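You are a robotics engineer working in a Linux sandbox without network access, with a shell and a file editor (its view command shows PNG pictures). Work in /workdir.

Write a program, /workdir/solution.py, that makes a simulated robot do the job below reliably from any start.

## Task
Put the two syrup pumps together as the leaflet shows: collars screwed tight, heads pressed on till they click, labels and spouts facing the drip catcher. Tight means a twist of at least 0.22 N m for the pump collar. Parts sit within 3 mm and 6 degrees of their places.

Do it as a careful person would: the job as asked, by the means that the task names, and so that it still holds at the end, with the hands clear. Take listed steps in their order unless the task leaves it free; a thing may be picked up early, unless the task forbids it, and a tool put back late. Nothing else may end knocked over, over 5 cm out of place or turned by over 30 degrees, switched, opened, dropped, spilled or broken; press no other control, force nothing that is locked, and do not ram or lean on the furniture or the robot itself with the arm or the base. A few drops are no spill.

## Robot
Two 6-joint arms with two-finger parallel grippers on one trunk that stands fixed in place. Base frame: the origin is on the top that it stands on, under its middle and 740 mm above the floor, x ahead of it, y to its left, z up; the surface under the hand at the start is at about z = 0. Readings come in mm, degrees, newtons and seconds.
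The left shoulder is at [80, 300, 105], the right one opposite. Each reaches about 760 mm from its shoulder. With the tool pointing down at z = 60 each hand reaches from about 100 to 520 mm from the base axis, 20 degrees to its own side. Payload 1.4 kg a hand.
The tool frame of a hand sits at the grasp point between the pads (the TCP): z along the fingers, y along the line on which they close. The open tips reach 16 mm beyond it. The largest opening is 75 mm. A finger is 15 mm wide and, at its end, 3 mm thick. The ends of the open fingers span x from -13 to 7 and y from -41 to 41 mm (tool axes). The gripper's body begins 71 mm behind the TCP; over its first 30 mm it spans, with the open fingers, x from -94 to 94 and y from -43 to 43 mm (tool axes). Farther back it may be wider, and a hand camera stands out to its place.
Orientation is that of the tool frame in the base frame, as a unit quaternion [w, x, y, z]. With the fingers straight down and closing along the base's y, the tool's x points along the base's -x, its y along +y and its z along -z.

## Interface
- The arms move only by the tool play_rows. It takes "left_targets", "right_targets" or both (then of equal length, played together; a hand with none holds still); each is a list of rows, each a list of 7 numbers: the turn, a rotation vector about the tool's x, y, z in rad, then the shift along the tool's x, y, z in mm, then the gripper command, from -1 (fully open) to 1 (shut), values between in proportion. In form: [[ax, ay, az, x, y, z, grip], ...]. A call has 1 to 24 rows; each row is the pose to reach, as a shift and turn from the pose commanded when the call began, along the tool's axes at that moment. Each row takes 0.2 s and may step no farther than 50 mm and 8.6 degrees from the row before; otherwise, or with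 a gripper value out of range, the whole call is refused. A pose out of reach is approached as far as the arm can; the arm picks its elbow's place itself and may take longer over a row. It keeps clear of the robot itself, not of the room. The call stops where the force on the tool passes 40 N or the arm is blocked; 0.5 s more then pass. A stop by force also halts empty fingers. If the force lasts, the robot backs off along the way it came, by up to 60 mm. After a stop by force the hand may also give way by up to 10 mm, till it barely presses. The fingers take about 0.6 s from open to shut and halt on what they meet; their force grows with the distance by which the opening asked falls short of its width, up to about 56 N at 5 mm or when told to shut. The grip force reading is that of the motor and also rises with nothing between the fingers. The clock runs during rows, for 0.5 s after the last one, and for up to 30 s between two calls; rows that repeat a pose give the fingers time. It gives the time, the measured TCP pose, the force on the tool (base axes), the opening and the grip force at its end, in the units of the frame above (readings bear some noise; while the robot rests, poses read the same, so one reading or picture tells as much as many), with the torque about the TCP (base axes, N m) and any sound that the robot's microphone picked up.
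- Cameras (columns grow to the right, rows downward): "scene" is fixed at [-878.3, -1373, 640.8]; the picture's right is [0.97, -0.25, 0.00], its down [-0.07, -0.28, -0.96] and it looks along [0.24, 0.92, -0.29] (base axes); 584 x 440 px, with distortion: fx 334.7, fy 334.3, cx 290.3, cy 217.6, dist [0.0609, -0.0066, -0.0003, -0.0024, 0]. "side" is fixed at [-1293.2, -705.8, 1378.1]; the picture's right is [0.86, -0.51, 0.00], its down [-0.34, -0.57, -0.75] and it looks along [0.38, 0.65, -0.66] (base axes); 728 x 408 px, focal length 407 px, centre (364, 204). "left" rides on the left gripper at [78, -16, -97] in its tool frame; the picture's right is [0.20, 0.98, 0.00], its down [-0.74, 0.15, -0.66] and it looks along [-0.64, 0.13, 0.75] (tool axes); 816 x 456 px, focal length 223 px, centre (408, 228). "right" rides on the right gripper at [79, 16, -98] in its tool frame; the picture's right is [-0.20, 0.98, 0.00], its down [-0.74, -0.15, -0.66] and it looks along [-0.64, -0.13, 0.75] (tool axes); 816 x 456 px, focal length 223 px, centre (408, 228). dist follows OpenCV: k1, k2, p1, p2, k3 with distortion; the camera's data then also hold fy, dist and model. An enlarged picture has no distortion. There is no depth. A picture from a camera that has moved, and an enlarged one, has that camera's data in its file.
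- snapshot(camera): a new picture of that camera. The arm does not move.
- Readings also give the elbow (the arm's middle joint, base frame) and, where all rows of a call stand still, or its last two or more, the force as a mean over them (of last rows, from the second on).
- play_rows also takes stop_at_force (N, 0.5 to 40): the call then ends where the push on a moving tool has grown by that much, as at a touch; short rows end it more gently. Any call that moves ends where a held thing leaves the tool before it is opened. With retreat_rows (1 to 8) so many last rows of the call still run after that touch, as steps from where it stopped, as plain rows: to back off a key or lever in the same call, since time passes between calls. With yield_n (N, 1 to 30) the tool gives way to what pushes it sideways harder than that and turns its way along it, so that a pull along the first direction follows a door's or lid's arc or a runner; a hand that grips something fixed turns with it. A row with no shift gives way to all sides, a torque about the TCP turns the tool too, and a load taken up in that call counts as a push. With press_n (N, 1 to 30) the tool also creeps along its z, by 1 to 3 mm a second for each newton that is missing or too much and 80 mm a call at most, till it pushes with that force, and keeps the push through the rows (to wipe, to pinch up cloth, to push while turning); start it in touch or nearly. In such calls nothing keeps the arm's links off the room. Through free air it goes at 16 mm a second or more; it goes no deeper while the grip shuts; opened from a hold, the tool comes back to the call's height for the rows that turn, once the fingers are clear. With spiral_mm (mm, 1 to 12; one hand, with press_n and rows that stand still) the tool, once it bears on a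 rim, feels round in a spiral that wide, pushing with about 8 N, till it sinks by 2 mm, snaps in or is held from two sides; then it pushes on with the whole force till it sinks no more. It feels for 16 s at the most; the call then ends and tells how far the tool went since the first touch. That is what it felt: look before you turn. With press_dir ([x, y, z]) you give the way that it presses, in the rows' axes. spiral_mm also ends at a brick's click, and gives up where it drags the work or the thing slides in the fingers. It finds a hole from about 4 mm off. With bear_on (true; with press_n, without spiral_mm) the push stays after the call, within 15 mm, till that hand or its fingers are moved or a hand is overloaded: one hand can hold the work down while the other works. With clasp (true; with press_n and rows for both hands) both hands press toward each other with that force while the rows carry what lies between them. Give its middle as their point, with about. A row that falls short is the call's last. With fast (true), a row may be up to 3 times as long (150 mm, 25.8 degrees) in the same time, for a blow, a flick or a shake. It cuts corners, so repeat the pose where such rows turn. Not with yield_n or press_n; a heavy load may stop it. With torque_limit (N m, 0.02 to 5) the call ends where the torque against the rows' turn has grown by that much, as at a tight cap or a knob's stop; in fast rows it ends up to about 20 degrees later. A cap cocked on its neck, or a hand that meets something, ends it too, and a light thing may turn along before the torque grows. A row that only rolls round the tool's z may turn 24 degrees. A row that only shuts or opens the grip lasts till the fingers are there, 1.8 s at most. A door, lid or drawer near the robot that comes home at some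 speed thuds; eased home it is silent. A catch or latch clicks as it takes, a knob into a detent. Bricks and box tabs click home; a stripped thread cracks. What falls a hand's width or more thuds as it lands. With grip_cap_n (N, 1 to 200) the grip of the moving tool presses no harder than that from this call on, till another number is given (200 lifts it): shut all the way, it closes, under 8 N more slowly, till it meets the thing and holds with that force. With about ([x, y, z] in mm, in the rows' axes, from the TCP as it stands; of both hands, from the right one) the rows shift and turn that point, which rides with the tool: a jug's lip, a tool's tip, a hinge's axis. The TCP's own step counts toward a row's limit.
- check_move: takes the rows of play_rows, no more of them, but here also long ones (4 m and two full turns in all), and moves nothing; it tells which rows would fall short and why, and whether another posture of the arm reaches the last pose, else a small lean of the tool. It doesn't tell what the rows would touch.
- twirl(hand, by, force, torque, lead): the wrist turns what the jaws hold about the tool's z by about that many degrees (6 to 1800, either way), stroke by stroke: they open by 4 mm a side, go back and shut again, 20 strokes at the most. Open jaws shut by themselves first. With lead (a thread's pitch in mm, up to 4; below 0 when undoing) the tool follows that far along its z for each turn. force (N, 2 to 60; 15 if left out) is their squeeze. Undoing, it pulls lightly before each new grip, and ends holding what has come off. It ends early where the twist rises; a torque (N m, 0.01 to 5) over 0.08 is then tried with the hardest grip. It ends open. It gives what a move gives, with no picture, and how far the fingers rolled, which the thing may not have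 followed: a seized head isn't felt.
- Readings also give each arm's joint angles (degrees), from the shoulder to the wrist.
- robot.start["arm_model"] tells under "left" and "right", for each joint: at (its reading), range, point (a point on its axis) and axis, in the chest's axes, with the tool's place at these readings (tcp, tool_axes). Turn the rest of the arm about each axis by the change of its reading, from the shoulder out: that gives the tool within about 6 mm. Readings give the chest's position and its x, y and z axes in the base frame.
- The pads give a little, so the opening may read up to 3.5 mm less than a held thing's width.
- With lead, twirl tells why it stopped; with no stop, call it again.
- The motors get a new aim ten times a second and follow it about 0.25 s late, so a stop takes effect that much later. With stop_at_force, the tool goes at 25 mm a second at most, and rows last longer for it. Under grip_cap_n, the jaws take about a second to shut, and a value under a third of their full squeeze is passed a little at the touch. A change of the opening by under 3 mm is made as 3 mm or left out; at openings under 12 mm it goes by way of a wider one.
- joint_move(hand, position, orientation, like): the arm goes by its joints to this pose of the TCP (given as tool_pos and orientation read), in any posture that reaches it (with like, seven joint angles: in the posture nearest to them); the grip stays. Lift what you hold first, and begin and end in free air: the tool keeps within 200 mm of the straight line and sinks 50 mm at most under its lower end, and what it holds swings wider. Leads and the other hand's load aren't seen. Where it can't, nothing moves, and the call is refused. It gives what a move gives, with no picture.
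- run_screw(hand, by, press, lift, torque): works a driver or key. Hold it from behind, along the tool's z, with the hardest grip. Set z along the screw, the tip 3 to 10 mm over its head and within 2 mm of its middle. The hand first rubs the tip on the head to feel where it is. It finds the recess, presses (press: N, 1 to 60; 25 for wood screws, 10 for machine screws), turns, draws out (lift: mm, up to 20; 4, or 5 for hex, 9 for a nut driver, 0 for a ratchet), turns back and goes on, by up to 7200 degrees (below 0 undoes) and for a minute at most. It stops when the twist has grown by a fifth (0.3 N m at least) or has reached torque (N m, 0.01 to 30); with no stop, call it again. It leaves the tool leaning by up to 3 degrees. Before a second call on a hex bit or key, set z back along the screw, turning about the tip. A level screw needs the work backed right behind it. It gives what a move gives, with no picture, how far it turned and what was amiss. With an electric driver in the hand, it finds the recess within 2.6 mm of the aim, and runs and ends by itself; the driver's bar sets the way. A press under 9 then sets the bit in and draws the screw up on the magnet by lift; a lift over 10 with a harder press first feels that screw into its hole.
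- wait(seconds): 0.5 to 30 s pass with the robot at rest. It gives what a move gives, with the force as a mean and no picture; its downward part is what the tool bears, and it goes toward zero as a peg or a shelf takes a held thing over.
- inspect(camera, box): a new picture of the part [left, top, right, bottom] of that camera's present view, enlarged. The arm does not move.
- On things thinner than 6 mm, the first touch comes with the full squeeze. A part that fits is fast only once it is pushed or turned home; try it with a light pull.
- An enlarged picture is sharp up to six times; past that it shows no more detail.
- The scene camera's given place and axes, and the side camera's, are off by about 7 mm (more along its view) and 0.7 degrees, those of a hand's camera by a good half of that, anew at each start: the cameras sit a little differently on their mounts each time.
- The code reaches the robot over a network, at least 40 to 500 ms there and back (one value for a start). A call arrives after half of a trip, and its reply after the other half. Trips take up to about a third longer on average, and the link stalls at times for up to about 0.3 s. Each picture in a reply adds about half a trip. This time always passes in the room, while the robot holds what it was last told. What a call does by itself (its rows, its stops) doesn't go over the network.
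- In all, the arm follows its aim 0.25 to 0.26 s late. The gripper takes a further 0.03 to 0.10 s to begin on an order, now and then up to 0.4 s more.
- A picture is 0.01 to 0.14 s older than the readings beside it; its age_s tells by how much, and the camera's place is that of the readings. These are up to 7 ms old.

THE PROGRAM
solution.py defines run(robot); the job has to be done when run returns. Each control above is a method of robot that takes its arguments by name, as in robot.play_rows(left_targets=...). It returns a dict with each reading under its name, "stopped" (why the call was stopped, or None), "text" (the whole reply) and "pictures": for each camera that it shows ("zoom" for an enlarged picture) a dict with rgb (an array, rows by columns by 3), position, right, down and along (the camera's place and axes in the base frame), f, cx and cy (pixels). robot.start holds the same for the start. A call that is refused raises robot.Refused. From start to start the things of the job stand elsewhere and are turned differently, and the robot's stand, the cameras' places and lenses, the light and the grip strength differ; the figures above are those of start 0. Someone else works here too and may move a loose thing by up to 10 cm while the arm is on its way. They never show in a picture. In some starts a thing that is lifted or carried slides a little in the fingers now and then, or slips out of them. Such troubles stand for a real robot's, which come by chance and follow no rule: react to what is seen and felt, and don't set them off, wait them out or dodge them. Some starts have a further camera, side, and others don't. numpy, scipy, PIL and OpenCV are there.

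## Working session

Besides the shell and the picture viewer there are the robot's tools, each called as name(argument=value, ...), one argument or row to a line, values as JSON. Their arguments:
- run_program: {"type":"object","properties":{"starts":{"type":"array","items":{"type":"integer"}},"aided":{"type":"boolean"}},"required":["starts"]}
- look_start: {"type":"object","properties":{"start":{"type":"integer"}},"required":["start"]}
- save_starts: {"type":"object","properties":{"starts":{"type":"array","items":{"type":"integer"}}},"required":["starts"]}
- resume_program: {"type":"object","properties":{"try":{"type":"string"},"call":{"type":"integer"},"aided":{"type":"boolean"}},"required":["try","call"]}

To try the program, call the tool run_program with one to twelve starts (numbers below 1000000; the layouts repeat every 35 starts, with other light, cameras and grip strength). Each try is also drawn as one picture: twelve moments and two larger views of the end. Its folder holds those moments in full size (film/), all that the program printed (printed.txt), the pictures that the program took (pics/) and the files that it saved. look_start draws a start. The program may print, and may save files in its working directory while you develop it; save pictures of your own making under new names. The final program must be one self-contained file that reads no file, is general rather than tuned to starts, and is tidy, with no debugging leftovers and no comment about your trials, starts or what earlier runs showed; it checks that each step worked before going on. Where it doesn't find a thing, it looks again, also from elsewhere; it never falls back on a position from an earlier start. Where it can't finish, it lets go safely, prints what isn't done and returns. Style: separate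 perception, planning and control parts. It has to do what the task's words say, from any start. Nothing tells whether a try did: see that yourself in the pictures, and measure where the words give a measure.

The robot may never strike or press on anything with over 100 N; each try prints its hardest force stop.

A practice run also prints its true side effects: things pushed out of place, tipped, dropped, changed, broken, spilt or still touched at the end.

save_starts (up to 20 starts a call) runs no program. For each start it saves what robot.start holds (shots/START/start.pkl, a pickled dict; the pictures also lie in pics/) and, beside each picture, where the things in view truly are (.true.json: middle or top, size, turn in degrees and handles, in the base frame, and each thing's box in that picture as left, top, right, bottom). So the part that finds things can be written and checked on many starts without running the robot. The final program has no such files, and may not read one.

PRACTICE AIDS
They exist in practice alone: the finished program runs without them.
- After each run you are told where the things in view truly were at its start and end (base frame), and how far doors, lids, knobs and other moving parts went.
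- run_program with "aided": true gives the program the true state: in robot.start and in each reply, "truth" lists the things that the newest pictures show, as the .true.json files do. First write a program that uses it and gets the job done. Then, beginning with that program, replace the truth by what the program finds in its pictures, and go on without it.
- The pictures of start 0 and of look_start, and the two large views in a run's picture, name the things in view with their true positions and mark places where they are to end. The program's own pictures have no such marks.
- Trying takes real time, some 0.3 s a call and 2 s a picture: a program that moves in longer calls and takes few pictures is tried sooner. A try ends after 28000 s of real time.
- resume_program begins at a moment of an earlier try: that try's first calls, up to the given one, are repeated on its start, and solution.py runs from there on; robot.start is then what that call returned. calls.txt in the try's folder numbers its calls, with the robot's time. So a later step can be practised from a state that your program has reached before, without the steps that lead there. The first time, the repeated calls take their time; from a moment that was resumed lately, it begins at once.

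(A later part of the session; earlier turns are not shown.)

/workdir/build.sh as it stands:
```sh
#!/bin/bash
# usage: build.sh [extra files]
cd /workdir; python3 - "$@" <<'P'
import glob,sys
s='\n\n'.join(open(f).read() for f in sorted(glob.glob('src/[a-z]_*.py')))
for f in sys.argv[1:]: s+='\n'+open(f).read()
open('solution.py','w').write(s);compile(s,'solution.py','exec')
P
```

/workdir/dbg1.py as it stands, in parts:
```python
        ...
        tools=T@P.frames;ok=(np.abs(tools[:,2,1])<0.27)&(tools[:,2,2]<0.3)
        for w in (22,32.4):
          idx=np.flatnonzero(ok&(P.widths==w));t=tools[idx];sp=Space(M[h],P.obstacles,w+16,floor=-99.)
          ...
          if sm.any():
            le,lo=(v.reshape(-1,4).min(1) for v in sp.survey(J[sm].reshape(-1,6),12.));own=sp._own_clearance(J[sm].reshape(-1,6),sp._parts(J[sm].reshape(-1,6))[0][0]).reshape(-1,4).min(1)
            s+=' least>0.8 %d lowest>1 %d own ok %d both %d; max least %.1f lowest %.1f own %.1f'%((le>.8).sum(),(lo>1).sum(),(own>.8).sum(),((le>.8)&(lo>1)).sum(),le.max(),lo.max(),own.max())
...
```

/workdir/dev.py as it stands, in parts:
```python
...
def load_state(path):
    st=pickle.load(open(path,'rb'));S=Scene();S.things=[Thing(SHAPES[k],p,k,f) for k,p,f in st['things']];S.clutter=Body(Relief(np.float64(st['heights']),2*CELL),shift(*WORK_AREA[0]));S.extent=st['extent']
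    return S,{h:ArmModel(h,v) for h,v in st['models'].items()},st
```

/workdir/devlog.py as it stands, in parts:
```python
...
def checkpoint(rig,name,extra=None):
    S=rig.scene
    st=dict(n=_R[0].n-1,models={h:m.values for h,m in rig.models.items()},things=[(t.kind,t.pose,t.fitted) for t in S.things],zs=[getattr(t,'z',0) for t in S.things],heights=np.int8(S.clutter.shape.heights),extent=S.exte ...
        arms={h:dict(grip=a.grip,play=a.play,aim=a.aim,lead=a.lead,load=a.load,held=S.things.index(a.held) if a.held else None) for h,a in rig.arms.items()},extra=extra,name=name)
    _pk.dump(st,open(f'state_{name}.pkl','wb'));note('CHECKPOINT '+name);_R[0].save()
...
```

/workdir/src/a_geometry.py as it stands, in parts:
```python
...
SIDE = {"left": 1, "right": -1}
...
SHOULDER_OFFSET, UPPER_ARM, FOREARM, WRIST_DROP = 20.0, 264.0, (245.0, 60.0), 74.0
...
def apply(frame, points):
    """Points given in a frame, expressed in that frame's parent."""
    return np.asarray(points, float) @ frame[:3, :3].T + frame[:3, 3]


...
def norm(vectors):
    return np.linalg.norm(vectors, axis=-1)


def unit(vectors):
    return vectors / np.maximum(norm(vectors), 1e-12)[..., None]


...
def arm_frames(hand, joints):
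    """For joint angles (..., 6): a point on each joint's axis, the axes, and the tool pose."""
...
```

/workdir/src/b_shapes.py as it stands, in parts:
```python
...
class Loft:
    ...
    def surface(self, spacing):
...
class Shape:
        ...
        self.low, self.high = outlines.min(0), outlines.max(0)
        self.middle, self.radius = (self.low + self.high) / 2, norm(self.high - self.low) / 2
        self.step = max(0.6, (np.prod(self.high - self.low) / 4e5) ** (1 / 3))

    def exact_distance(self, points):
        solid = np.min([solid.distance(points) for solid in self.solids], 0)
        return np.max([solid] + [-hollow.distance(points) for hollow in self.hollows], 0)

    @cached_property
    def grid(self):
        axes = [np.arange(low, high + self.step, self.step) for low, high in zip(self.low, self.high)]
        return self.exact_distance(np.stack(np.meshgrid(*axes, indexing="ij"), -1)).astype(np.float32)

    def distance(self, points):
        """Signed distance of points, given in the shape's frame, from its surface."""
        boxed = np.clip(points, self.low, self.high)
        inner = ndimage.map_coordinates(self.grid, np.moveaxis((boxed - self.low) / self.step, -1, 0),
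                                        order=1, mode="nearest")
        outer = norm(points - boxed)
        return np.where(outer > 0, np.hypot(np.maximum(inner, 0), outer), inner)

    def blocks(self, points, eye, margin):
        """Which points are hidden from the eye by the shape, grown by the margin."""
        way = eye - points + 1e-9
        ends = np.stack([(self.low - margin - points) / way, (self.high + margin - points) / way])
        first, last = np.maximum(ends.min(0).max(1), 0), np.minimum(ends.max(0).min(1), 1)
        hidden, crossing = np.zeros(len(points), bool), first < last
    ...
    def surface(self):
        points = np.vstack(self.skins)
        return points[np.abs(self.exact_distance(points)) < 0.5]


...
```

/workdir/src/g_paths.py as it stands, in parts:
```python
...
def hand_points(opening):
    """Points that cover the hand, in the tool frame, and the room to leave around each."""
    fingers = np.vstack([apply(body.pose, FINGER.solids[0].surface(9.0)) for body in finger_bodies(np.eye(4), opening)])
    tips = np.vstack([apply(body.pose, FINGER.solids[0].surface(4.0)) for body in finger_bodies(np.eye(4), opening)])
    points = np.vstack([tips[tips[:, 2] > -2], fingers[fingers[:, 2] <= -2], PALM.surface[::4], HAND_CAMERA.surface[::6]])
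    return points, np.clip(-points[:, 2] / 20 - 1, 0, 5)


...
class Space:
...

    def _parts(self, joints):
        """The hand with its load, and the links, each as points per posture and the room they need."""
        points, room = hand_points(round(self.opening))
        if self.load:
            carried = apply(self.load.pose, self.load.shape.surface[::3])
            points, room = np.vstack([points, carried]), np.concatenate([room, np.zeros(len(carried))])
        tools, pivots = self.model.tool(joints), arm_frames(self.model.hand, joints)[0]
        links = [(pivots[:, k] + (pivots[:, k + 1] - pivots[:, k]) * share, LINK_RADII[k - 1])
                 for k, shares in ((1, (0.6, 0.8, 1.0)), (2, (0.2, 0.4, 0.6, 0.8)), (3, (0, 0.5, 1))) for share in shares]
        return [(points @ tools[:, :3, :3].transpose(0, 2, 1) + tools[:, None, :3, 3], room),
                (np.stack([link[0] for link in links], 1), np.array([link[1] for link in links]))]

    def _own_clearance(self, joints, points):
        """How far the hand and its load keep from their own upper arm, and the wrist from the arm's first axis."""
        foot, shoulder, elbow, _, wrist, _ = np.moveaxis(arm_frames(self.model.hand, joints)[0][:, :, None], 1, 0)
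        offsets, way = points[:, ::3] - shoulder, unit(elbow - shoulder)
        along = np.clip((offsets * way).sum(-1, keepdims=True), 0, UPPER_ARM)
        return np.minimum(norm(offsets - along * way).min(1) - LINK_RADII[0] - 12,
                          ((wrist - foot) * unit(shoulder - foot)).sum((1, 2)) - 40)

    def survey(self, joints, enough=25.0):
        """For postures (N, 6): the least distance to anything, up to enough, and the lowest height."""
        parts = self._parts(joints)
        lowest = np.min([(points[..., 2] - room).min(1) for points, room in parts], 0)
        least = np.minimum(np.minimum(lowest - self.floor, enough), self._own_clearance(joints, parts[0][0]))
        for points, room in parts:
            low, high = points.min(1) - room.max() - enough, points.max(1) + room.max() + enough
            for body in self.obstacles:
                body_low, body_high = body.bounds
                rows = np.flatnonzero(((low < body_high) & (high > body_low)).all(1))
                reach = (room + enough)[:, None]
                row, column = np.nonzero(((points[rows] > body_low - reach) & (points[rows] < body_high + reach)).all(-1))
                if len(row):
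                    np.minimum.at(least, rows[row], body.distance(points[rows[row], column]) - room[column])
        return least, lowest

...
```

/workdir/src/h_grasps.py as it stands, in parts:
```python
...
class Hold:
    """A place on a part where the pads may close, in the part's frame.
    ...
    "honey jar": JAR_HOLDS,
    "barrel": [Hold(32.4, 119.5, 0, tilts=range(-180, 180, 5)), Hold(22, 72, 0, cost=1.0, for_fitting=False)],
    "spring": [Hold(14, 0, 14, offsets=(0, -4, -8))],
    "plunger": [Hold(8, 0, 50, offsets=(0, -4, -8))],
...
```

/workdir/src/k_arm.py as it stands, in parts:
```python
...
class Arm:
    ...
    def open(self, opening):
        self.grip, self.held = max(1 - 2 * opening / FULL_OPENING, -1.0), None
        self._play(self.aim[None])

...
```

```bash
cd /workdir && python3 - <<'E'
p='src/g_paths.py';s=open(p).read()
old=s[s.index('    def _own_clearance'):s.index('    def survey(self, joints')]
new='''    def _own_clearance(self, joints):
        """How far the hand and its load keep from their own upper arm, and the wrist from the arm's first axis."""
        pivots, _, tools = arm_frames(self.model.hand, joints)
        foot, shoulder, elbow, _, wrist, _ = np.moveaxis(pivots[:, :, None], 1, 0)
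        points = self._points[0][self._points[0][:, 0] < 20][::3]
        points = np.vstack([points, (87, -16 * SIDE[self.model.hand], -114)])
        offsets, way = points @ tools[:, :3, :3].transpose(0, 2, 1) + tools[:, None, :3, 3] - shoulder, unit(elbow - shoulder)
        along = np.clip((offsets * way).sum(-1, keepdims=True), 0, UPPER_ARM)
        return np.minimum(norm(offsets - along * way).min(1) - 60, ((wrist - foot) * unit(shoulder - foot)).sum((1, 2)) - 40)

'''
s=s.replace(old,new)
s=s.replace('''    def _parts(self, joints):
        """The hand with its load, and the links, each as points per posture and the room they need."""
        points, room = hand_points(round(self.opening))
        if self.load:
            carried = apply(self.load.pose, self.load.shape.surface[::3])
            points, room = np.vstack([points, carried]), np.concatenate([room, np.zeros(len(carried))])
        tools, pivots''','''    @cached_property
    def _points(self):
        """Points that cover the hand with its load, in the tool frame, and the room to leave around each."""
        points, room = hand_points(round(self.opening))
        carried = apply(self.load.pose, self.load.shape.surface[::3]) if self.load else np.zeros((0, 3))
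        return np.vstack([points, carried]), np.concatenate([room, np.zeros(len(carried))])

    def _parts(self, joints):
        """The hand with its load, and the links, each as points per posture and the room they need."""
        points, room = self._points
        tools, pivots''')
s=s.replace("self._own_clearance(joints, parts[0][0]))","self._own_clearance(joints))")
s=s.replace("points = self._points[0][self._points[0][:, 0] < 20][::3]\n        points = np.vstack([points, (87, -16 * SIDE[self.model.hand], -114)])",
"points = self._points[0][(self._points[0][:, 0] < 20) | (self._points[0][:, 2] > -80)][::3]\n        points = np.vstack([points, (87, -16 * SIDE[self.model.hand], -114)])")
open(p,'w').write(s)
p='src/h_grasps.py';s=open(p).read()
s=s.replace('''    "barrel": [Hold(32.4, 119.5, 0, tilts=range(-180, 180, 5)), Hold(22, 72, 0, cost=1.0, for_fitting=False)],
''','''    "barrel": [Hold(32.4, 119.5, 0, tilts=range(-180, 180, 5), offsets=(0, -4)),
               *(Hold(22, height, 0, offsets=(0, -4), cost=1.0, for_fitting=False) for height in (70, 95)),
               Hold(8, 40, 0, offsets=(-3,), cost=3.0, for_fitting=False)],
''')
open(p,'w').write(s)
E
sed -i 's/sp._own_clearance(J\[sm\].reshape(-1,6),sp._parts(J\[sm\].reshape(-1,6))\[0\]\[0\])/sp._own_clearance(J[sm].reshape(-1,6))/; s/for w in (22,32.4)/for w in (8,22,32.4)/' dbg1.py; OMP_NUM_THREADS=1 python3 dbg1.py 0 9 13 | grep -v "smooth 0"; sed -n 'p' src/c_calibration.py | sed -n 60,240p
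```

```text
0 barrel0
 foot [ 108.22 -338.2     8.03] top [ 233.71 -295.05   17.05] sunk -8.033851960157394
  right w8 n72 reach0 39 all 30 smooth 30 least>0.8 0 lowest>1 1 own ok 1 both 0; max least -27.7 lowest 2.4 own 7.5
  right w22 n411 reach0 189 all 156 smooth 156 least>0.8 2 lowest>1 39 own ok 25 both 1; max least 5.4 lowest 8.3 own 33.2
  right w32 n435 reach0 176 all 138 smooth 136 least>0.8 12 lowest>1 72 own ok 58 both 8; max least 7.1 lowest 11.9 own 46.2
9 barrel0
 foot [ 237.9  -244.88    5.89] top [ 108.84 -274.94   17.3 ] sunk -5.890979892442786
  right w8 n72 reach0 30 all 24 smooth 24 least>0.8 2 lowest>1 0 own ok 12 both 0; max least 2.7 lowest -2.5 own 52.4
  right w22 n411 reach0 153 all 111 smooth 111 least>0.8 13 lowest>1 13 own ok 40 both 1; max least 8.5 lowest 5.2 own 42.4
  right w32 n435 reach0 135 all 99 smooth 99 least>0.8 5 lowest>1 28 own ok 16 both 0; max least 3.2 lowest 8.1 own 20.5
13 honey
 foot [ 499.45 -271.7     2.75] top [ 551.17 -391.53   28.35] sunk -2.747621653998647
  left w8 n66 reach0 8 all 8 smooth 8 least>0.8 1 lowest>1 0 own ok 8 both 0; max least 11.8 lowest -76.6 own 233.8
  right w8 n66 reach0 44 all 34 smooth 30 least>0.8 26 lowest>1 1 own ok 30 both 1; max least 12.0 lowest 1.3 own 215.4
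  right w22 n393 reach0 181 all 149 smooth 143 least>0.8 109 lowest>1 55 own ok 143 both 27; max least 12.0 lowest 13.8 own 225.5
  right w32 n441 reach0 152 all 130 smooth 130 least>0.8 0 lowest>1 71 own ok 130 both 0; max least -2.3 lowest 19.1 own 229.6
 foot [399.02 158.3    2.77] top [302.08 246.92  23.67] sunk -2.765181883370234
  left w8 n66 reach0 17 all 14 smooth 14 least>0.8 12 lowest>1 0 own ok 14 both 0; max least 12.0 lowest -2.1 own 122.6
  left w22 n393 reach0 110 all 95 smooth 95 least>0.8 10 lowest>1 29 own ok 95 both 2; max least 4.7 lowest 9.5 own 109.9
  left w32 n441 reach0 123 all 107 smooth 107 least>0.8 0 lowest>1 67 own ok 107 both 0; max least -1.2 lowest 13.4 own 90.5
  right w8 n66 reach0 9 all 7 smooth 7 least>0.8 0 lowest>1 0 own ok 7 both 0; max least -1.3 lowest -3.4 own 185.0
  right w22 n393 reach0 46 all 34 smooth 34 least>0.8 1 lowest>1 3 own ok 34 both 0; max least 0.8 lowest 3.8 own 190.6
  right w32 n441 reach0 43 all 30 smooth 30 least>0.8 0 lowest>1 10 own ok 30 both 0; max least -4.6 lowest 6.4 own 195.3
    return cv2.dilate(mask, np.ones((2 * grow + 1,) * 2, np.uint8)) > 0


class ArmModel:
    """How one arm and its camera truly stand for given motor readings.

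    Each joint has an offset, bends under gravity and has some play; the camera sits a
    little off its nominal mount, and so does the arm's base.
    """
    OFFSET, CAMERA, BEND, PLAY, BASE = (slice(6 * k, 6 * k + 6) for k in range(5))
    EXPECTED = np.array([0] * 12 + [0, 0.045, 0.05, 0.33, 0.55, 0.5] + [0.12, 0.15, 0.12, 0.1, 0.1, 0.02]
                        + [0, -1.0, 0, 0, 0, 0])
    SPREAD = np.array([1.0, 1.0, 1.0, 2.0, 2.0, 2.0] + [0.4] * 3 + [3.0] * 3 + [1e-3, 0.01, 0.02, 0.06, 0.2, 0.2]
                      + [0.04, 0.01, 0.01, 0.01, 0.05, 0.02] + [0.5, 0.5, 0.01, 4.0, 4.0, 1.5])

    def __init__(self, hand, values=EXPECTED):
        self.hand, self.values = hand, values.copy()

    def joint_error(self, joints, play):
        load = gravity_torques(self.hand, joints)
        side = np.tanh(load / [1.0, 0.5, 0.5, 0.05, 0.05, 0.05])
        side[..., 0] = play
        return self.values[self.OFFSET] + self.values[self.BEND] * load + self.values[self.PLAY] * side

    def mount(self):
        return CAMERA_MOUNT[self.hand] @ small_motion(self.values[self.CAMERA])

    def base(self):
        foot = arm_base(self.hand) * (1, 1, 0)
        return shift(*foot) @ small_motion(self.values[self.BASE]) @ shift(*-foot)

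    def tool(self, joints, play=0.0):
        return self.base() @ tool_pose(self.hand, joints + self.joint_error(joints, play))

    def camera(self, joints, play=0.0):
        return self.tool(joints, play) @ self.mount()

    def motor_angles(self, tool, play=0.0):
        """The readings at which the tool truly has the given poses."""
        true = joint_angles(self.hand, inverse(self.base()) @ tool)
        return true - self.joint_error(true - self.joint_error(true, play), play)


def find_features(view):
    """Rays and descriptors of the room's features, taken from an angle-true copy of a wide view."""
    scale, half = 600.0, np.array([376.0, 260.0])
    grid = (np.stack(np.meshgrid(np.arange(2 * half[0]), np.arange(2 * half[1])), -1) - half) / scale

    def flat(points):
        return 2 * points / (1 - (points ** 2).sum(-1, keepdims=True))

    source = (flat(grid) * view.focal + view.centre).astype(np.float32)
    grey = cv2.remap(cv2.cvtColor(view.rgb, cv2.COLOR_RGB2GRAY), source, None, cv2.INTER_CUBIC)
    free = cv2.remap(np.uint8(~covered(view, view.own_hand(), 8)), source, None, cv2.INTER_NEAREST)
    sift = cv2.SIFT_create(2000, contrastThreshold=0.015, enable_precise_upscale=True)
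    points, descriptors = sift.detectAndCompute(grey, cv2.erode(free, np.ones((7, 7), np.uint8)))
    if descriptors is None:
        return np.zeros((0, 3)), np.zeros((0, 128), np.float32)
    pixels = flat((np.array([point.pt for point in points]) - half) / scale) * view.focal + view.centre
    return view.rays(pixels), np.sqrt(descriptors / descriptors.sum(1, keepdims=True))


def find_lines(view):
    """For each long straight edge: the normal of its plane through the camera, and its length."""
    found = cv2.createLineSegmentDetector().detect(cv2.cvtColor(view.rgb, cv2.COLOR_RGB2GRAY))[0]
    ends = np.zeros((0, 2, 2)) if found is None else found.reshape(-1, 2, 2)
    middle = ends.mean(1).astype(int)
    ends = ends[~covered(view, view.own_hand(), 8)[middle[:, 1], middle[:, 0]]]
    normals = np.cross(view.rays(ends[:, 0]), view.rays(ends[:, 1]))
    long = norm(normals) > 0.08
    return unit(normals[long]), norm(normals[long])


def match_features(first, second):
    """Pairs of rays that show the same feature and agree on one relative camera pose."""
    if min(len(first[0]), len(second[0])) < 20:
        return None
    likeness = first[1] @ second[1].T
    rows, best = np.arange(len(likeness)), likeness.argmax(1)
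    top, mutual = likeness[rows, best], likeness.argmax(0)[best] == rows
    likeness[rows, best] = 0
    distinct = mutual & (1 - top < 0.64 * (1 - likeness.max(1)))
    a, b = first[0][distinct], second[0][best[distinct]]
    if len(a) < 14:
        return None
    _, agree = cv2.findEssentialMat(a[:, :2] / a[:, 2:], b[:, :2] / b[:, 2:], np.eye(3),
                                    cv2.USAC_ACCURATE, 0.999, 2.0 / WIDE_FOCAL)
    if agree is None or agree.sum() < 12:
        return None
    return a[agree.ravel() > 0], b[agree.ravel() > 0]


class Calibration:
    """Fits both arm models to features shared by wide views and to the room's upright edges."""
    VIEW_SPREAD = np.array([0.04, 0.04, 0.05, 0.2, 0.2, 0.2])
    RAY_NOISE = 0.6 / WIDE_FOCAL

    def __init__(self):
        self.models = {hand: ArmModel(hand) for hand in HANDS}
        self.views, self.features, self.lines, self.pairs = [], [], [], []

    def add(self, view):
        features = find_features(view)
        for index, earlier in enumerate(self.features):
            rays = match_features(earlier, features)
            if rays:
                self.pairs.append((index, len(self.views), *rays))
        self.views.append(view)
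        self.features.append(features)
        self.lines.append(find_lines(view))

    def _cameras(self, values):
        cameras = np.zeros((len(self.views), 4, 4))
        for hand, own in zip(HANDS, values[:60].reshape(2, 30)):
            mine = [k for k, view in enumerate(self.views) if view.hand == hand]
            cameras[mine] = ArmModel(hand, own).camera(np.array([self.views[k].joints for k in mine]),
                                                       np.array([self.views[k].play for k in mine]))
        slack = values[60:].reshape(-1, 6)
        return pose(small_motion(slack)[:, :3, :3] @ cameras[:, :3, :3], cameras[:, :3, 3] + slack[:, 3:])

    def _epipolar_system(self, cameras, tolerance):
        """Normal equations of the matches for a small turn and shift of each camera."""
        hessian, gradient, misses = np.zeros((6 * len(cameras),) * 2), np.zeros(6 * len(cameras)), []
        for i, j, rays_i, rays_j in self.pairs:
            a, b = rays_i @ cameras[i, :3, :3].T, rays_j @ cameras[j, :3, :3].T
            base = cameras[j, :3, 3] - cameras[i, :3, 3]
            normal, across_a, across_b = np.cross(a, b), np.cross(b, base), np.cross(base, a)
            size = np.sqrt((across_a ** 2 + across_b ** 2).sum(1) + 25.0)[:, None]
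            miss = normal @ base / size[:, 0]
            by_shift = (normal - miss[:, None] * (np.cross(across_a, b) + np.cross(a, across_b)) / size) / size
            rows = np.hstack([np.radians(np.cross(a, across_a)) / size, -by_shift,
                              np.radians(np.cross(b, across_b)) / size, by_shift])
            weight = 1 / (1 + (miss / tolerance) ** 2) ** 2 / self.RAY_NOISE ** 2
            index = np.r_[6 * i:6 * i + 6, 6 * j:6 * j + 6]
            hessian[np.ix_(index, index)] += rows.T @ (rows * weight[:, None])
            gradient[index] += rows.T @ (miss * weight)
            misses.append(np.abs(miss))
        return hessian, gradient, np.concatenate(misses)

    def _add_plumb_lines(self, cameras, tolerance, hessian, gradient):
        for index, (normals, lengths) in enumerate(self.lines):
            turned = normals @ cameras[index, :3, :3].T
            rows, noise = np.radians(np.cross(turned, UP)), 0.0006 / np.minimum(lengths, 0.3)
            weight = 1 / (1 + (turned[:, 2] / np.maximum(noise, tolerance / 3)) ** 2) ** 2 / noise ** 2
            own = slice(6 * index, 6 * index + 3)
            hessian[own, own] += rows.T @ (rows * weight[:, None])
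            gradient[own] += rows.T @ (turned[:, 2] * weight)

    def lower(self, hand, depth):
        """Takes one arm, with all its views, to stand lower by some depth."""
        self.models[hand].values[ArmModel.BASE.stop - 1] -= depth
        for view in self.views:
            if view.hand == hand:
                view.camera = moved(view.camera, (0, 0, -depth))

    def solve(self):
        """Updates the arm models and the views' cameras; returns the typical miss in pixels."""
        if not self.pairs:
            return np.inf
        count = len(self.views)
        expected = np.concatenate([ArmModel.EXPECTED] * 2 + [np.zeros(6 * count)])
        spread = np.concatenate([ArmModel.SPREAD] * 2 + [self.VIEW_SPREAD] * count)
        values = expected.copy()
        for step in range(30):
            cameras = self._cameras(values)
            chain = np.column_stack([difference(self._cameras(values + 1e-3 * axis), cameras).ravel() / 1e-3
                                     for axis in np.eye(len(values))[:60]] + [np.eye(6 * count)])
            tolerance = max(0.1 * 0.7 ** step, 1.3 * self.RAY_NOISE)
            hessian, gradient, misses = self._epipolar_system(cameras, tolerance)
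            if tolerance < 0.05:
                self._add_plumb_lines(cameras, max(0.1 * 0.85 ** step, tolerance), hessian, gradient)
            trust = (1.3 * self.RAY_NOISE / tolerance) ** 2
            values -= np.linalg.solve(trust * chain.T @ hessian @ chain + np.diag(spread ** -2),
                                      trust * chain.T @ gradient + (values - expected) / spread ** 2)
        for hand, own in zip(HANDS, values[:60].reshape(2, 30)):
            self.models[hand].values = own.copy()
        for view, camera in zip(self.views, self._cameras(values)):
            view.camera, view.mount = camera, self.models[view.hand].mount()
        return float(np.median(misses) * WIDE_FOCAL)
```

```bash
cd /workdir && python3 - <<'E'
p='src/h_grasps.py';s=open(p).read()
s=s.replace('''for height in (70, 95)),
               Hold(8, 40, 0, offsets=(-3,), cost=3.0, for_fitting=False)],
''','''for height in (68, 80, 95))],
''')
open(p,'w').write(s)
E
./build.sh devlog.py exp6.py
```

```text
(no output)
```

run_program(
  starts=[0,1,4,8],
  aided=true,
)

```text
start 0: the program ran to its end; ended at 158 s after 78 calls; force stops 0; side effects: none; picture: runs/015_start0/film.png
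truly, at the start (base frame, mm): syrup stand middle [319.0, 16.0, 24.0], turned -95.0 degrees; drip catcher middle [195.0, 30.0, 9.0], turned -90.0 degrees; brown sugar jar middle [358.0, 180.0, 67.0], turned 85.0 degrees; pump barrel middle [145.0, 167.0, 11.0], turned -90.0 degrees; pump spring middle [339.0, 267.0, 15.0], turned 7.0 degrees; honey jar middle [545.0, -31.0, 67.0], turned -38.0 degrees; pump barrel middle [187.0, -313.0, 11.0], turned 109.0 degrees; pump plunger middle [290.0, -187.0, 46.0], turned -83.0 degrees; pump collar middle [30.0, 138.0, 16.0], turned 128.0 degrees; pump head middle [270.0, 194.0, 14.0], turned -111.0 degrees; pump collar middle [127.0, 34.0, 16.0], turned -169.0 degrees; pump head middle [404.0, -179.0, 14.0], turned 84.0 degrees; leaflet middle [532.0, 250.0, 133.0], turned -89.0 degrees; parts drainer middle [294.0, -215.0, 24.0], turned -83.0 degrees; parts drainer middle [235.0, 313.0, 24.0], turned -84.0 degrees; rice box cover middle [363.0, -500.0, 18.0], turned -90.0 degrees
truly, at the end (base frame, mm): syrup stand middle [319.0, 16.0, 24.0], turned -95.0 degrees; drip catcher middle [273.0, 20.0, 21.0], turned -95.0 degrees; brown sugar jar middle [358.0, 180.0, 67.0], turned 85.0 degrees; pump barrel middle [145.0, 167.0, 11.0], turned -90.0 degrees; pump spring middle [339.0, 267.0, 15.0], turned 7.0 degrees; pump plunger middle [238.0, 285.0, 46.0], turned -84.0 degrees; honey jar middle [545.0, -31.0, 67.0], turned -38.0 degrees; pump barrel middle [187.0, -313.0, 11.0], turned 109.0 degrees; pump plunger middle [290.0, -187.0, 46.0], turned -83.0 degrees; pump collar middle [30.0, 138.0, 16.0], turned 128.0 degrees; pump head middle [270.0, 194.0, 14.0], turned -111.0 degrees; pump collar middle [127.0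, 34.0, 16.0], turned -169.0 degrees; pump head middle [404.0, -179.0, 14.0], turned 84.0 degrees; parts drainer middle [294.0, -215.0, 24.0], turned -83.0 degrees; parts drainer middle [235.0, 313.0, 24.0], turned -84.0 degrees; leaflet middle [532.0, 250.0, 133.0], turned -89.0 degrees
catcher Setback("the fingers don't get down beside the catcher")

start 1: the program ran to its end; ended at 360 s after 209 calls; force stops 0; side effects: syrup jar honey is still touched; picture: runs/015_start1/film.png
truly, at the start (base frame, mm): syrup stand middle [500.0, -159.0, 24.0], turned 9.0 degrees; drip catcher middle [287.0, -76.0, 9.0], turned 170.0 degrees; brown sugar jar middle [173.0, 96.0, 67.0], turned -126.0 degrees; pump barrel middle [347.0, 237.0, 14.0], turned 91.0 degrees; pump spring middle [364.0, 24.0, 15.0], turned 170.0 degrees; pump plunger middle [307.0, 218.0, 46.0], turned -85.0 degrees; honey jar middle [483.0, -324.0, 67.0], turned 110.0 degrees; pump barrel middle [188.0, -190.0, 11.0], turned -50.0 degrees; pump spring middle [370.0, -222.0, 15.0], turned -3.0 degrees; pump collar middle [402.0, 312.0, 16.0], turned 72.0 degrees; pump head middle [205.0, 360.0, 14.0], turned 173.0 degrees; pump collar middle [366.0, -309.0, 16.0], turned -176.0 degrees; pump head middle [399.0, 115.0, 14.0], turned 40.0 degrees; parts drainer middle [295.0, -270.0, 24.0], turned -90.0 degrees; parts drainer middle [305.0, 246.0, 24.0], turned -85.0 degrees; leaflet middle [561.0, 181.0, 133.0], turned -86.0 degrees
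truly, at the end (base frame, mm): syrup stand middle [500.0, -159.0, 24.0], turned 9.0 degrees; drip catcher middle [505.0, -188.0, 17.0], turned -171.0 degrees; brown sugar jar middle [450.0, -137.0, 75.0], turned 9.0 degrees; pump barrel middle [347.0, 237.0, 14.0], turned 91.0 degrees; pump plunger middle [307.0, 218.0, 46.0], turned -85.0 degrees; honey jar middle [482.0, -323.0, 87.0], turned 110.0 degrees; pump barrel middle [188.0, -190.0, 11.0], turned -50.0 degrees; pump spring middle [370.0, -222.0, 15.0], turned -3.0 degrees; pump plunger middle [295.0, -242.0, 46.0], turned -90.0 degrees; pump collar middle [402.0, 312.0, 16.0], turned 72.0 degrees; pump head middle [205.0, 360.0, 14.0], turned 173.0 degrees; pump collar middle [366.0, -309.0, 16.0], turned -176.0 degrees; pump head middle [399.0, 115.0, 14.0], turned 40.0 degrees; parts drainer middle [295.0, -270.0, 24.0], turned -90.0 degrees; rice box cover middle [413.0, -550.0, 18.0], turned -90.0 degrees; long divider middle [281.0, -550.0, 24.0], turned -90.0 degrees
honey Setback('there is no clear way for the right arm')

start 4: the program ran to its end; ended at 1103 s after 798 calls; force stops 0; side effects: syrup barrel0 is still touched; picture: runs/015_start4/film.png
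truly, at the start (base frame, mm): syrup stand middle [395.0, 391.0, 24.0], turned -102.0 degrees; drip catcher middle [262.0, 420.0, 9.0], turned -88.0 degrees; brown sugar jar middle [448.0, 537.0, 67.0], turned 93.0 degrees; pump barrel middle [144.0, 504.0, 11.0], turned 30.0 degrees; pump spring middle [437.0, 649.0, 15.0], turned -42.0 degrees; pump plunger middle [363.0, 590.0, 46.0], turned -90.0 degrees; honey jar middle [570.0, 303.0, 67.0], turned 114.0 degrees; pump barrel middle [113.0, 2.0, 11.0], turned -38.0 degrees; pump plunger middle [306.0, 162.0, 46.0], turned -91.0 degrees; pump collar middle [225.0, 691.0, 16.0], turned -104.0 degrees; pump head middle [292.0, 733.0, 14.0], turned -12.0 degrees; pump collar middle [485.0, 69.0, 16.0], turned 72.0 degrees; pump head middle [181.0, 207.0, 14.0], turned -9.0 degrees; lacquer rice box middle [375.0, -435.0, 25.0], turned -90.0 degrees; rice box cover middle [413.0, -150.0, 18.0], turned -90.0 degrees; long divider middle [281.0, -150.0, 24.0], turned -90.0 degrees
truly, at the end (base frame, mm): syrup stand middle [395.0, 391.0, 24.0], turned -102.0 degrees; drip catcher middle [365.0, 397.0, 17.0], turned -102.0 degrees; brown sugar jar middle [435.0, 430.0, 75.0], turned -102.0 degrees; pump barrel middle [433.0, 431.0, 218.0], turned 92.0 degrees; honey jar middle [415.0, 340.0, 75.0], turned -103.0 degrees; pump barrel middle [113.0, 2.0, 11.0], turned -38.0 degrees; pump plunger middle [306.0, 162.0, 46.0], turned -91.0 degrees; pump collar middle [225.0, 691.0, 16.0], turned -104.0 degrees; pump head middle [292.0, 733.0, 14.0], turned -12.0 degrees; pump collar middle [485.0, 69.0, 16.0], turned 72.0 degrees; pump head middle [181.0, 207.0, 14.0], turned -9.0 degrees; leaflet middle [609.0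, 588.0, 133.0], turned -89.0 degrees; parts drainer middle [363.0, 618.0, 24.0], turned -90.0 degrees; parts drainer middle [305.0, 134.0, 24.0], turned -91.0 degrees; tea strainer middle [790.0, 437.0, 20.0], turned -180.0 degrees; tasting cup middle [786.0, 515.0, 17.0], turned -180.0 degrees
barrel0 Setback("the barrel doesn't go in")

start 8: the program ran to its end; ended at 544 s after 352 calls; force stops 0; side effects: syrup jar honey is still touched; picture: runs/015_start8/film.png
truly, at the start (base frame, mm): syrup stand middle [391.0, 204.0, 24.0], turned -96.0 degrees; drip catcher middle [234.0, 172.0, 9.0], turned 70.0 degrees; brown sugar jar middle [389.0, 465.0, 67.0], turned -141.0 degrees; pump barrel middle [175.0, 494.0, 19.0], turned 118.0 degrees; pump spring middle [378.0, 379.0, 15.0], turned 140.0 degrees; pump plunger middle [225.0, 411.0, 46.0], turned -75.0 degrees; honey jar middle [492.0, 2.0, 67.0], turned 104.0 degrees; pump barrel middle [341.0, -139.0, 15.0], turned -45.0 degrees; pump spring middle [410.0, 45.0, 15.0], turned -160.0 degrees; pump collar middle [394.0, 563.0, 16.0], turned -20.0 degrees; pump head middle [472.0, 501.0, 14.0], turned -11.0 degrees; pump collar middle [545.0, -148.0, 16.0], turned 92.0 degrees; pump head middle [116.0, 33.0, 14.0], turned 116.0 degrees; rice box cover middle [413.0, -350.0, 18.0], turned -90.0 degrees; parts drainer middle [218.0, 438.0, 24.0], turned -75.0 degrees; long divider middle [281.0, -350.0, 24.0], turned -90.0 degrees
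truly, at the end (base frame, mm): syrup stand middle [391.0, 204.0, 24.0], turned -96.0 degrees; drip catcher middle [362.0, 207.0, 17.0], turned -96.0 degrees; brown sugar jar middle [427.0, 246.0, 75.0], turned -96.0 degrees; pump barrel middle [175.0, 494.0, 19.0], turned 118.0 degrees; pump spring middle [378.0, 379.0, 15.0], turned 140.0 degrees; pump plunger middle [225.0, 411.0, 46.0], turned -75.0 degrees; honey jar middle [417.0, 156.0, 133.0], turned -97.0 degrees; pump barrel middle [341.0, -139.0, 15.0], turned -45.0 degrees; pump spring middle [410.0, 45.0, 15.0], turned -160.0 degrees; pump collar middle [394.0, 563.0, 16.0], turned -20.0 degrees; pump head middle [472.0, 501.0, 14.0], turned -11.0 degrees; pump collar middle [545.0, -148.0, 16.0], turned 92.0 degrees; pump head middle [116.0, 33.0, 14.0], turned 116.0 degrees; parts drainer middle [295.0, -70.0, 24.0], turned -90.0 degrees; leaflet middle [613.0, 389.0, 133.0], turned -90.0 degrees; parts drainer middle [218.0, 438.0, 24.0], turned -75.0 degrees
honey Setback("the honey jar doesn't go in")
```

```bash
cd /workdir && cut -c1-170 runs/015_start0/notes.txt | grep -v "^ *File\|^    " | tail -42; echo; cut -c1-170 runs/015_start4/notes.txt | sed -n '/CHECKPOINT honey/,$p' | head -75
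```

```text
40 t77 calibration 0.06 levels [np.float64(1.9171370797445946), np.float64(0.0)]
40 t77 missing []
40 t77 label brown jar 1 0.45 [3.4 0.  1.  1.1 0.  0.  0.  0. ]
43 t0 label brown jar 1 0.75 [4.4 1.  1.  1.1 0.  0.8 0.  0. ]
43 t0 label honey jar 3 0.38 [0.1 0.  4.4 4.  0.  0.  0.  2.8]
43 t0 CHECKPOINT survey
43 t0 move catcher right tilt 10 final True
46 t0 #0 measure catcher s0.81 n176 d[-0.3  0.1 -0.1  1.   0.7  0.3] at [191.7  28.5   0.3]
49 t0 #1 measure catcher s0.78 n176 d[-0.2  0.1 -0.  -0.2  0.4 -0. ] at [191.5  28.8   0.3]
56 t132 gripped 53.7 of 53.2 miss 1.2
58 t0 #2 held catcher s0.73 n163 d[-0.8  0.5  0.6  0.1 -0.6 -0.5] at [192.4  26.8  23.2]
60 t0 #3 held catcher s0.74 n161 d[-0.4 -0.   0.   0.1  0.1 -0.3] at [263.2  14.3  39. ]
61 t0 #4 measure stand s0.83 n132 d[ 0.2 -0.2 -0.3  0.2  0.6  0.3] at [314.5  10.2   0.3]
64 t0 #5 held catcher s0.76 n161 d[-0.2  0.   0.   0.2  0.  -0. ] at [264.8  16.1  35.4]
65 t0 #6 measure stand s0.82 n129 d[-0.  -0.1 -0.1  0.3 -0.  -0.2] at [314.9  10.1   0.1]
68 t142   lower left 12.1 asked 12.1 side [-0.2  0.1] strain [ 0.7  3.5  1.8 -1.   0.2 -0. ]
69 t143   lower left 9.6 asked 9.1 side [0.3 0.4] strain [-1.7 -1.5 -0.7  0.5 -0.4 -0. ]
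70 t144   lower left 8.6 asked 6.1 side [0.6 1.5] strain [-5.2 -8.1 -4.   2.3 -1.3 -0.1]
76 t0 #7 measure stand s0.74 n176 d[ 0.1 -0.1  0.   0.6 -0.3  0.5] at [315.5   9.9   0.6]
78 t158   lower left 29.4 asked 29.4 side [1.5 1.1] strain [ -5.4 -10.9  -6.6   2.8  -1.4   0. ]
78 t158 Traceback (most recent call last):
<run_path>.Setback: the fingers don't get down beside the catcher


292 t0 CHECKPOINT honey
292 t0 move barrel left tilt 50 final True
295 t0 #36 measure barrel s0.81 n216 d[-0.4 -0.2  0.1  0.3  0.3  0.3] at [122.  564.9   5.8]
298 t0 #37 measure barrel s0.82 n205 d[-0.1 -0.1 -0.  -0.1 -0.  -0.1] at [121.9 564.9   5.5]
301 t468 gripped 30.8 of 32.4 miss 1.5
303 t0 #38 held barrel s0.82 n201 d[-0.3  0.4  0.3  0.1  0.2 -0.3] at [121.3 564.9  28.5]
305 t0 #39 held barrel s0.77 n202 d[ 0.1  0.1 -0.1 -0.3 -0.3  0.3] at [436.4 428.6 152. ]
306 t0 #40 measure brown jar s0.75 n165 d[ 0.   0.2 -0.3  0.8 -2.1  0.5] at [444.1 430.6   7.9]
313 t0 #41 held barrel s0.76 n203 d[-0.   0.   0.   0.   0.1 -0. ] at [444.6 429.3 152.6]
314 t0 #42 measure brown jar s0.77 n218 d[-0.1  0.1 -0.4 -0.2  0.4 -0.3] at [443.7 430.9   7.5]
319 t488 over barrel [ -0.   -0.1   0.    0.2   0.5 141.2]
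319 t488   lower left 120.1 asked 120.1 side [-0.   0.5] strain [-0.9 -0.4 -0.9  0.1 -0.4  0.2]
320 t489   lower left 118.7 asked 117.1 side [0.8 0.8] strain [-3.5 -2.9 -5.   0.4 -1.6  0.7]
321 t490   lower left 115.0 asked 114.1 side [-0.6  1.5] strain [-2.6 -2.6 -3.9  0.3 -1.3  0.6]
322 t492   lower left 112.7 asked 111.1 side [-0.1  2. ] strain [-5.9 -4.4 -8.1  0.5 -2.7  1. ]
323 t496   lower left 113.3 asked 113.3 side [-0.9  3. ] strain [-3.5 -4.  -5.9  0.5 -1.8  0.9]
324 t497   lower left 110.8 asked 110.3 side [-0.4  2. ] strain [-0.8 -2.8 -1.8  0.4 -0.6  0.5]
325 t498   lower left 107.6 asked 107.3 side [-0.2  1.8] strain [-1.3 -3.3 -2.2  0.5 -0.7  0.6]
326 t500   lower left 104.9 asked 104.3 side [-0.5  1.8] strain [-1.7 -3.2 -3.   0.4 -1.   0.6]
327 t501   lower left 101.7 asked 101.3 side [0.2 1.7] strain [-2.9 -4.3 -4.1  0.6 -1.4  0.8]
328 t502   lower left 98.8 asked 98.3 side [-0.2  1.5] strain [-1.4 -1.6 -1.8  0.2 -0.7  0.3]
329 t503   lower left 95.9 asked 95.3 side [-0.7  0.6] strain [-1.8 -3.1 -3.2  0.4 -1.1  0.6]
330 t504   lower left 92.8 asked 92.3 side [-0.1  0.8] strain [-3.1 -3.4 -4.1  0.4 -1.5  0.7]
331 t505   lower left 90.0 asked 89.3 side [-0.5  0.9] strain [-2.1 -2.2 -3.   0.3 -1.   0.5]
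332 t507   lower left 86.8 asked 86.3 side [-1.3  0.2] strain [-0.4 -0.8 -1.1  0.1 -0.4  0.2]
333 t508   lower left 84.9 asked 83.3 side [-0.5  0.5] strain [-2.3 -3.  -3.9  0.4 -1.3  0.7]
334 t509   lower left 80.4 asked 80.3 side [-0.6  0.3] strain [-1.4 -1.4 -1.7  0.2 -0.7  0.3]
335 t510   lower left 78.8 asked 77.3 side [-0.1  0.8] strain [-4.1 -3.9 -5.5  0.5 -1.9  0.9]
336 t511   lower left 74.8 asked 74.3 side [-0.1  0.6] strain [-2.7 -2.2 -3.   0.3 -1.2  0.5]
337 t513   lower left 71.9 asked 71.3 side [0.4 0.6] strain [-3.9 -3.2 -4.1  0.4 -1.6  0.7]
338 t514   lower left 70.2 asked 68.3 side [-0.1  0.5] strain [-4.2 -4.  -5.6  0.5 -2.   0.9]
339 t515   lower left 66.7 asked 65.3 side [-0.5  0.6] strain [-3.  -3.3 -4.2  0.4 -1.5  0.7]
340 t516   lower left 63.1 asked 62.3 side [-1.4  0.3] strain [-0.7 -1.7 -1.8  0.2 -0.6  0.4]
341 t517   lower left 60.4 asked 59.3 side [-1.4  0.5] strain [-1.4 -2.8 -2.9  0.4 -1.   0.6]
342 t518   lower left 57.9 asked 56.3 side [-0.7  1.7] strain [-2.3 -2.6 -3.3  0.3 -1.2  0.6]
343 t520   lower left 55.4 asked 53.3 side [-0.5  1.3] strain [-3.  -4.1 -4.6  0.5 -1.6  0.8]
344 t521   lower left 51.0 asked 50.3 side [-0.2  1.1] strain [-3.2 -4.3 -3.9  0.6 -1.5  0.9]
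345 t522   lower left 48.0 asked 47.3 side [-0.9  1.2] strain [-1.8 -2.4 -2.4  0.3 -0.9  0.5]
346 t523   lower left 46.4 asked 44.3 side [-0.4  1.2] strain [-3.1 -4.2 -4.5  0.6 -1.6  0.9]
347 t524   lower left 43.1 asked 41.3 side [-0.2  1.5] strain [-3.5 -3.6 -4.1  0.5 -1.6  0.8]
348 t526   lower left 40.2 asked 38.3 side [-0.2  1.7] strain [-4.4 -4.5 -5.1  0.6 -2.   0.9]
349 t527   lower left 36.1 asked 35.3 side [-0.7  1. ] strain [-1.  -1.9 -1.5  0.3 -0.6  0.4]
350 t528   lower left 33.3 asked 32.3 side [-0.2  1.3] strain [-2.3 -2.9 -2.5  0.4 -1.   0.6]
351 t529   lower left 30.2 asked 29.3 side [-0.7  0.7] strain [-2.  -3.1 -2.7  0.5 -1.   0.6]
352 t530   lower left 27.9 asked 26.3 side [-0.4  1.5] strain [-2.2 -2.6 -2.8  0.3 -1.1  0.5]
353 t532   lower left 24.4 asked 23.3 side [-0.3  1.5] strain [-1.8 -2.4 -2.1  0.3 -0.8  0.4]
354 t533   lower left 21.0 asked 20.3 side [-0.7  1.1] strain [-1.7 -2.4 -2.   0.3 -0.8  0.4]
355 t534   lower left 18.9 asked 17.3 side [-0.3  1.2] strain [-1.6 -2.7 -2.3  0.4 -0.9  0.5]
356 t535   lower left 17.0 asked 14.3 side [-0.3  0.8] strain [-2.6 -3.9 -3.9  0.5 -1.4  0.8]
357 t536   lower left 13.8 asked 11.3 side [-0.1  0.8] strain [-2.2 -3.  -3.1  0.4 -1.1  0.6]
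358 t538   lower left 10.6 asked 8.3 side [-0.6  0.7] strain [-1.1 -2.2 -2.3  0.3 -0.8  0.4]
359 t539   lower left 8.3 asked 5.3 side [-0.6  1.1] strain [-1.7 -2.9 -3.2  0.4 -1.1  0.6]
360 t540   lower left 8.1 asked 2.3 side [0.9 0.8] strain [-2.5 -3.5 -4.6  0.5 -1.4  0.8]
361 t541   lower left 8.4 asked -0.7 side [2.1 0.5] strain [-4.5 -5.2 -7.3  0.7 -2.3  1.2]
362 t545   lower left 8.2 asked 8.2 side [1.5 2.2] strain [-0.5 -1.8 -3.7  0.3 -0.7  0.4]
363 t546   lower left 7.9 asked 5.2 side [0.5 1.7] strain [ 3.8  1.   2.5 -0.1  1.3 -0.4]
364 t548   lower left 7.9 asked 2.2 side [0.8 1.6] strain [ 1.  -1.1 -1.4  0.2 -0.   0.1]
365 t549   lower left 8.1 asked -0.8 side [1.5 1.4] strain [-0.6 -2.8 -4.3  0.4 -0.9  0.5]
366 t550   lower left 8.0 asked -3.8 side [1.7 1.4] strain [-0.5 -2.5 -5.6  0.3 -1.1  0.5]
367 t551   lower left 8.3 asked -6.8 side [4.2 0.9] strain [-1.7 -3.5 -6.8  0.5 -1.4  0.7]
368 t552   lower left 8.2 asked -9.8 side [5.1 1.3] strain [-2.6 -3.7 -8.4  0.5 -1.9  0.8]
368 t552 blocked barrel [ 0.1 -2.7 -0.  10.7  1.5 29.6]
372 t0 #43 held barrel s0.71 n181 d[-0.   2.3 -0.   1.2 -0.  -2. ] at [440.2 432.4 156.5]
373 t0 #44 measure brown jar s0.78 n166 d[-0.   0.1  0.7 -0.4  1.4  0.1] at [443.2 432.3   7.6]
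380 t0 #45 held barrel s0.69 n180 d[ 0.  -0.1  0.   0.2  0.1 -0. ] at [445.  431.7 154.3]
381 t0 #46 measure brown jar s0.83 n146 d[ 0.   0.1  0.1  0.1 -0.1  0. ] at [443.2 432.2   7.6]
385 t571 over barrel [  0.1   0.1   0.   -0.3  -0.4 141.2]
385 t571   lower left 120.2 asked 120.2 side [-0.  -0.6] strain [-3.4 -2.9 -4.1  0.3 -1.5  0.7]
386 t573   lower left 117.9 asked 117.2 side [-0.1  0.8] strain [-3.8 -4.1 -5.1  0.5 -1.8  0.9]
387 t577   lower left 120.5 asked 120.5 side [-3.3  2.8] strain [ 2.4 -0.6  0.7  0.1  0.5  0. ]
388 t578   lower left 120.5 asked 117.5 side [-2.6  1.5] strain [ 0.5 -1.9 -1.8  0.2 -0.4  0.3]
389 t579   lower left 119.9 asked 114.5 side [-1.3  1.2] strain [-4.4 -5.6 -9.   0.6 -2.7  1.2]
389 t579 blocked barrel [  0.1  -0.5   0.4  -0.3   1.6 140.9]
392 t0 #47 held barrel s0.72 n180 d[ 0.  -0.1 -0.  -0.1  0.   0.2] at [444.7 434.  157.9]
393 t0 #48 measure brown jar s0.85 n114 d[-0.   0.1 -0.2  0.3  0.  -0.2] at [443.4 432.2   7.4]
```

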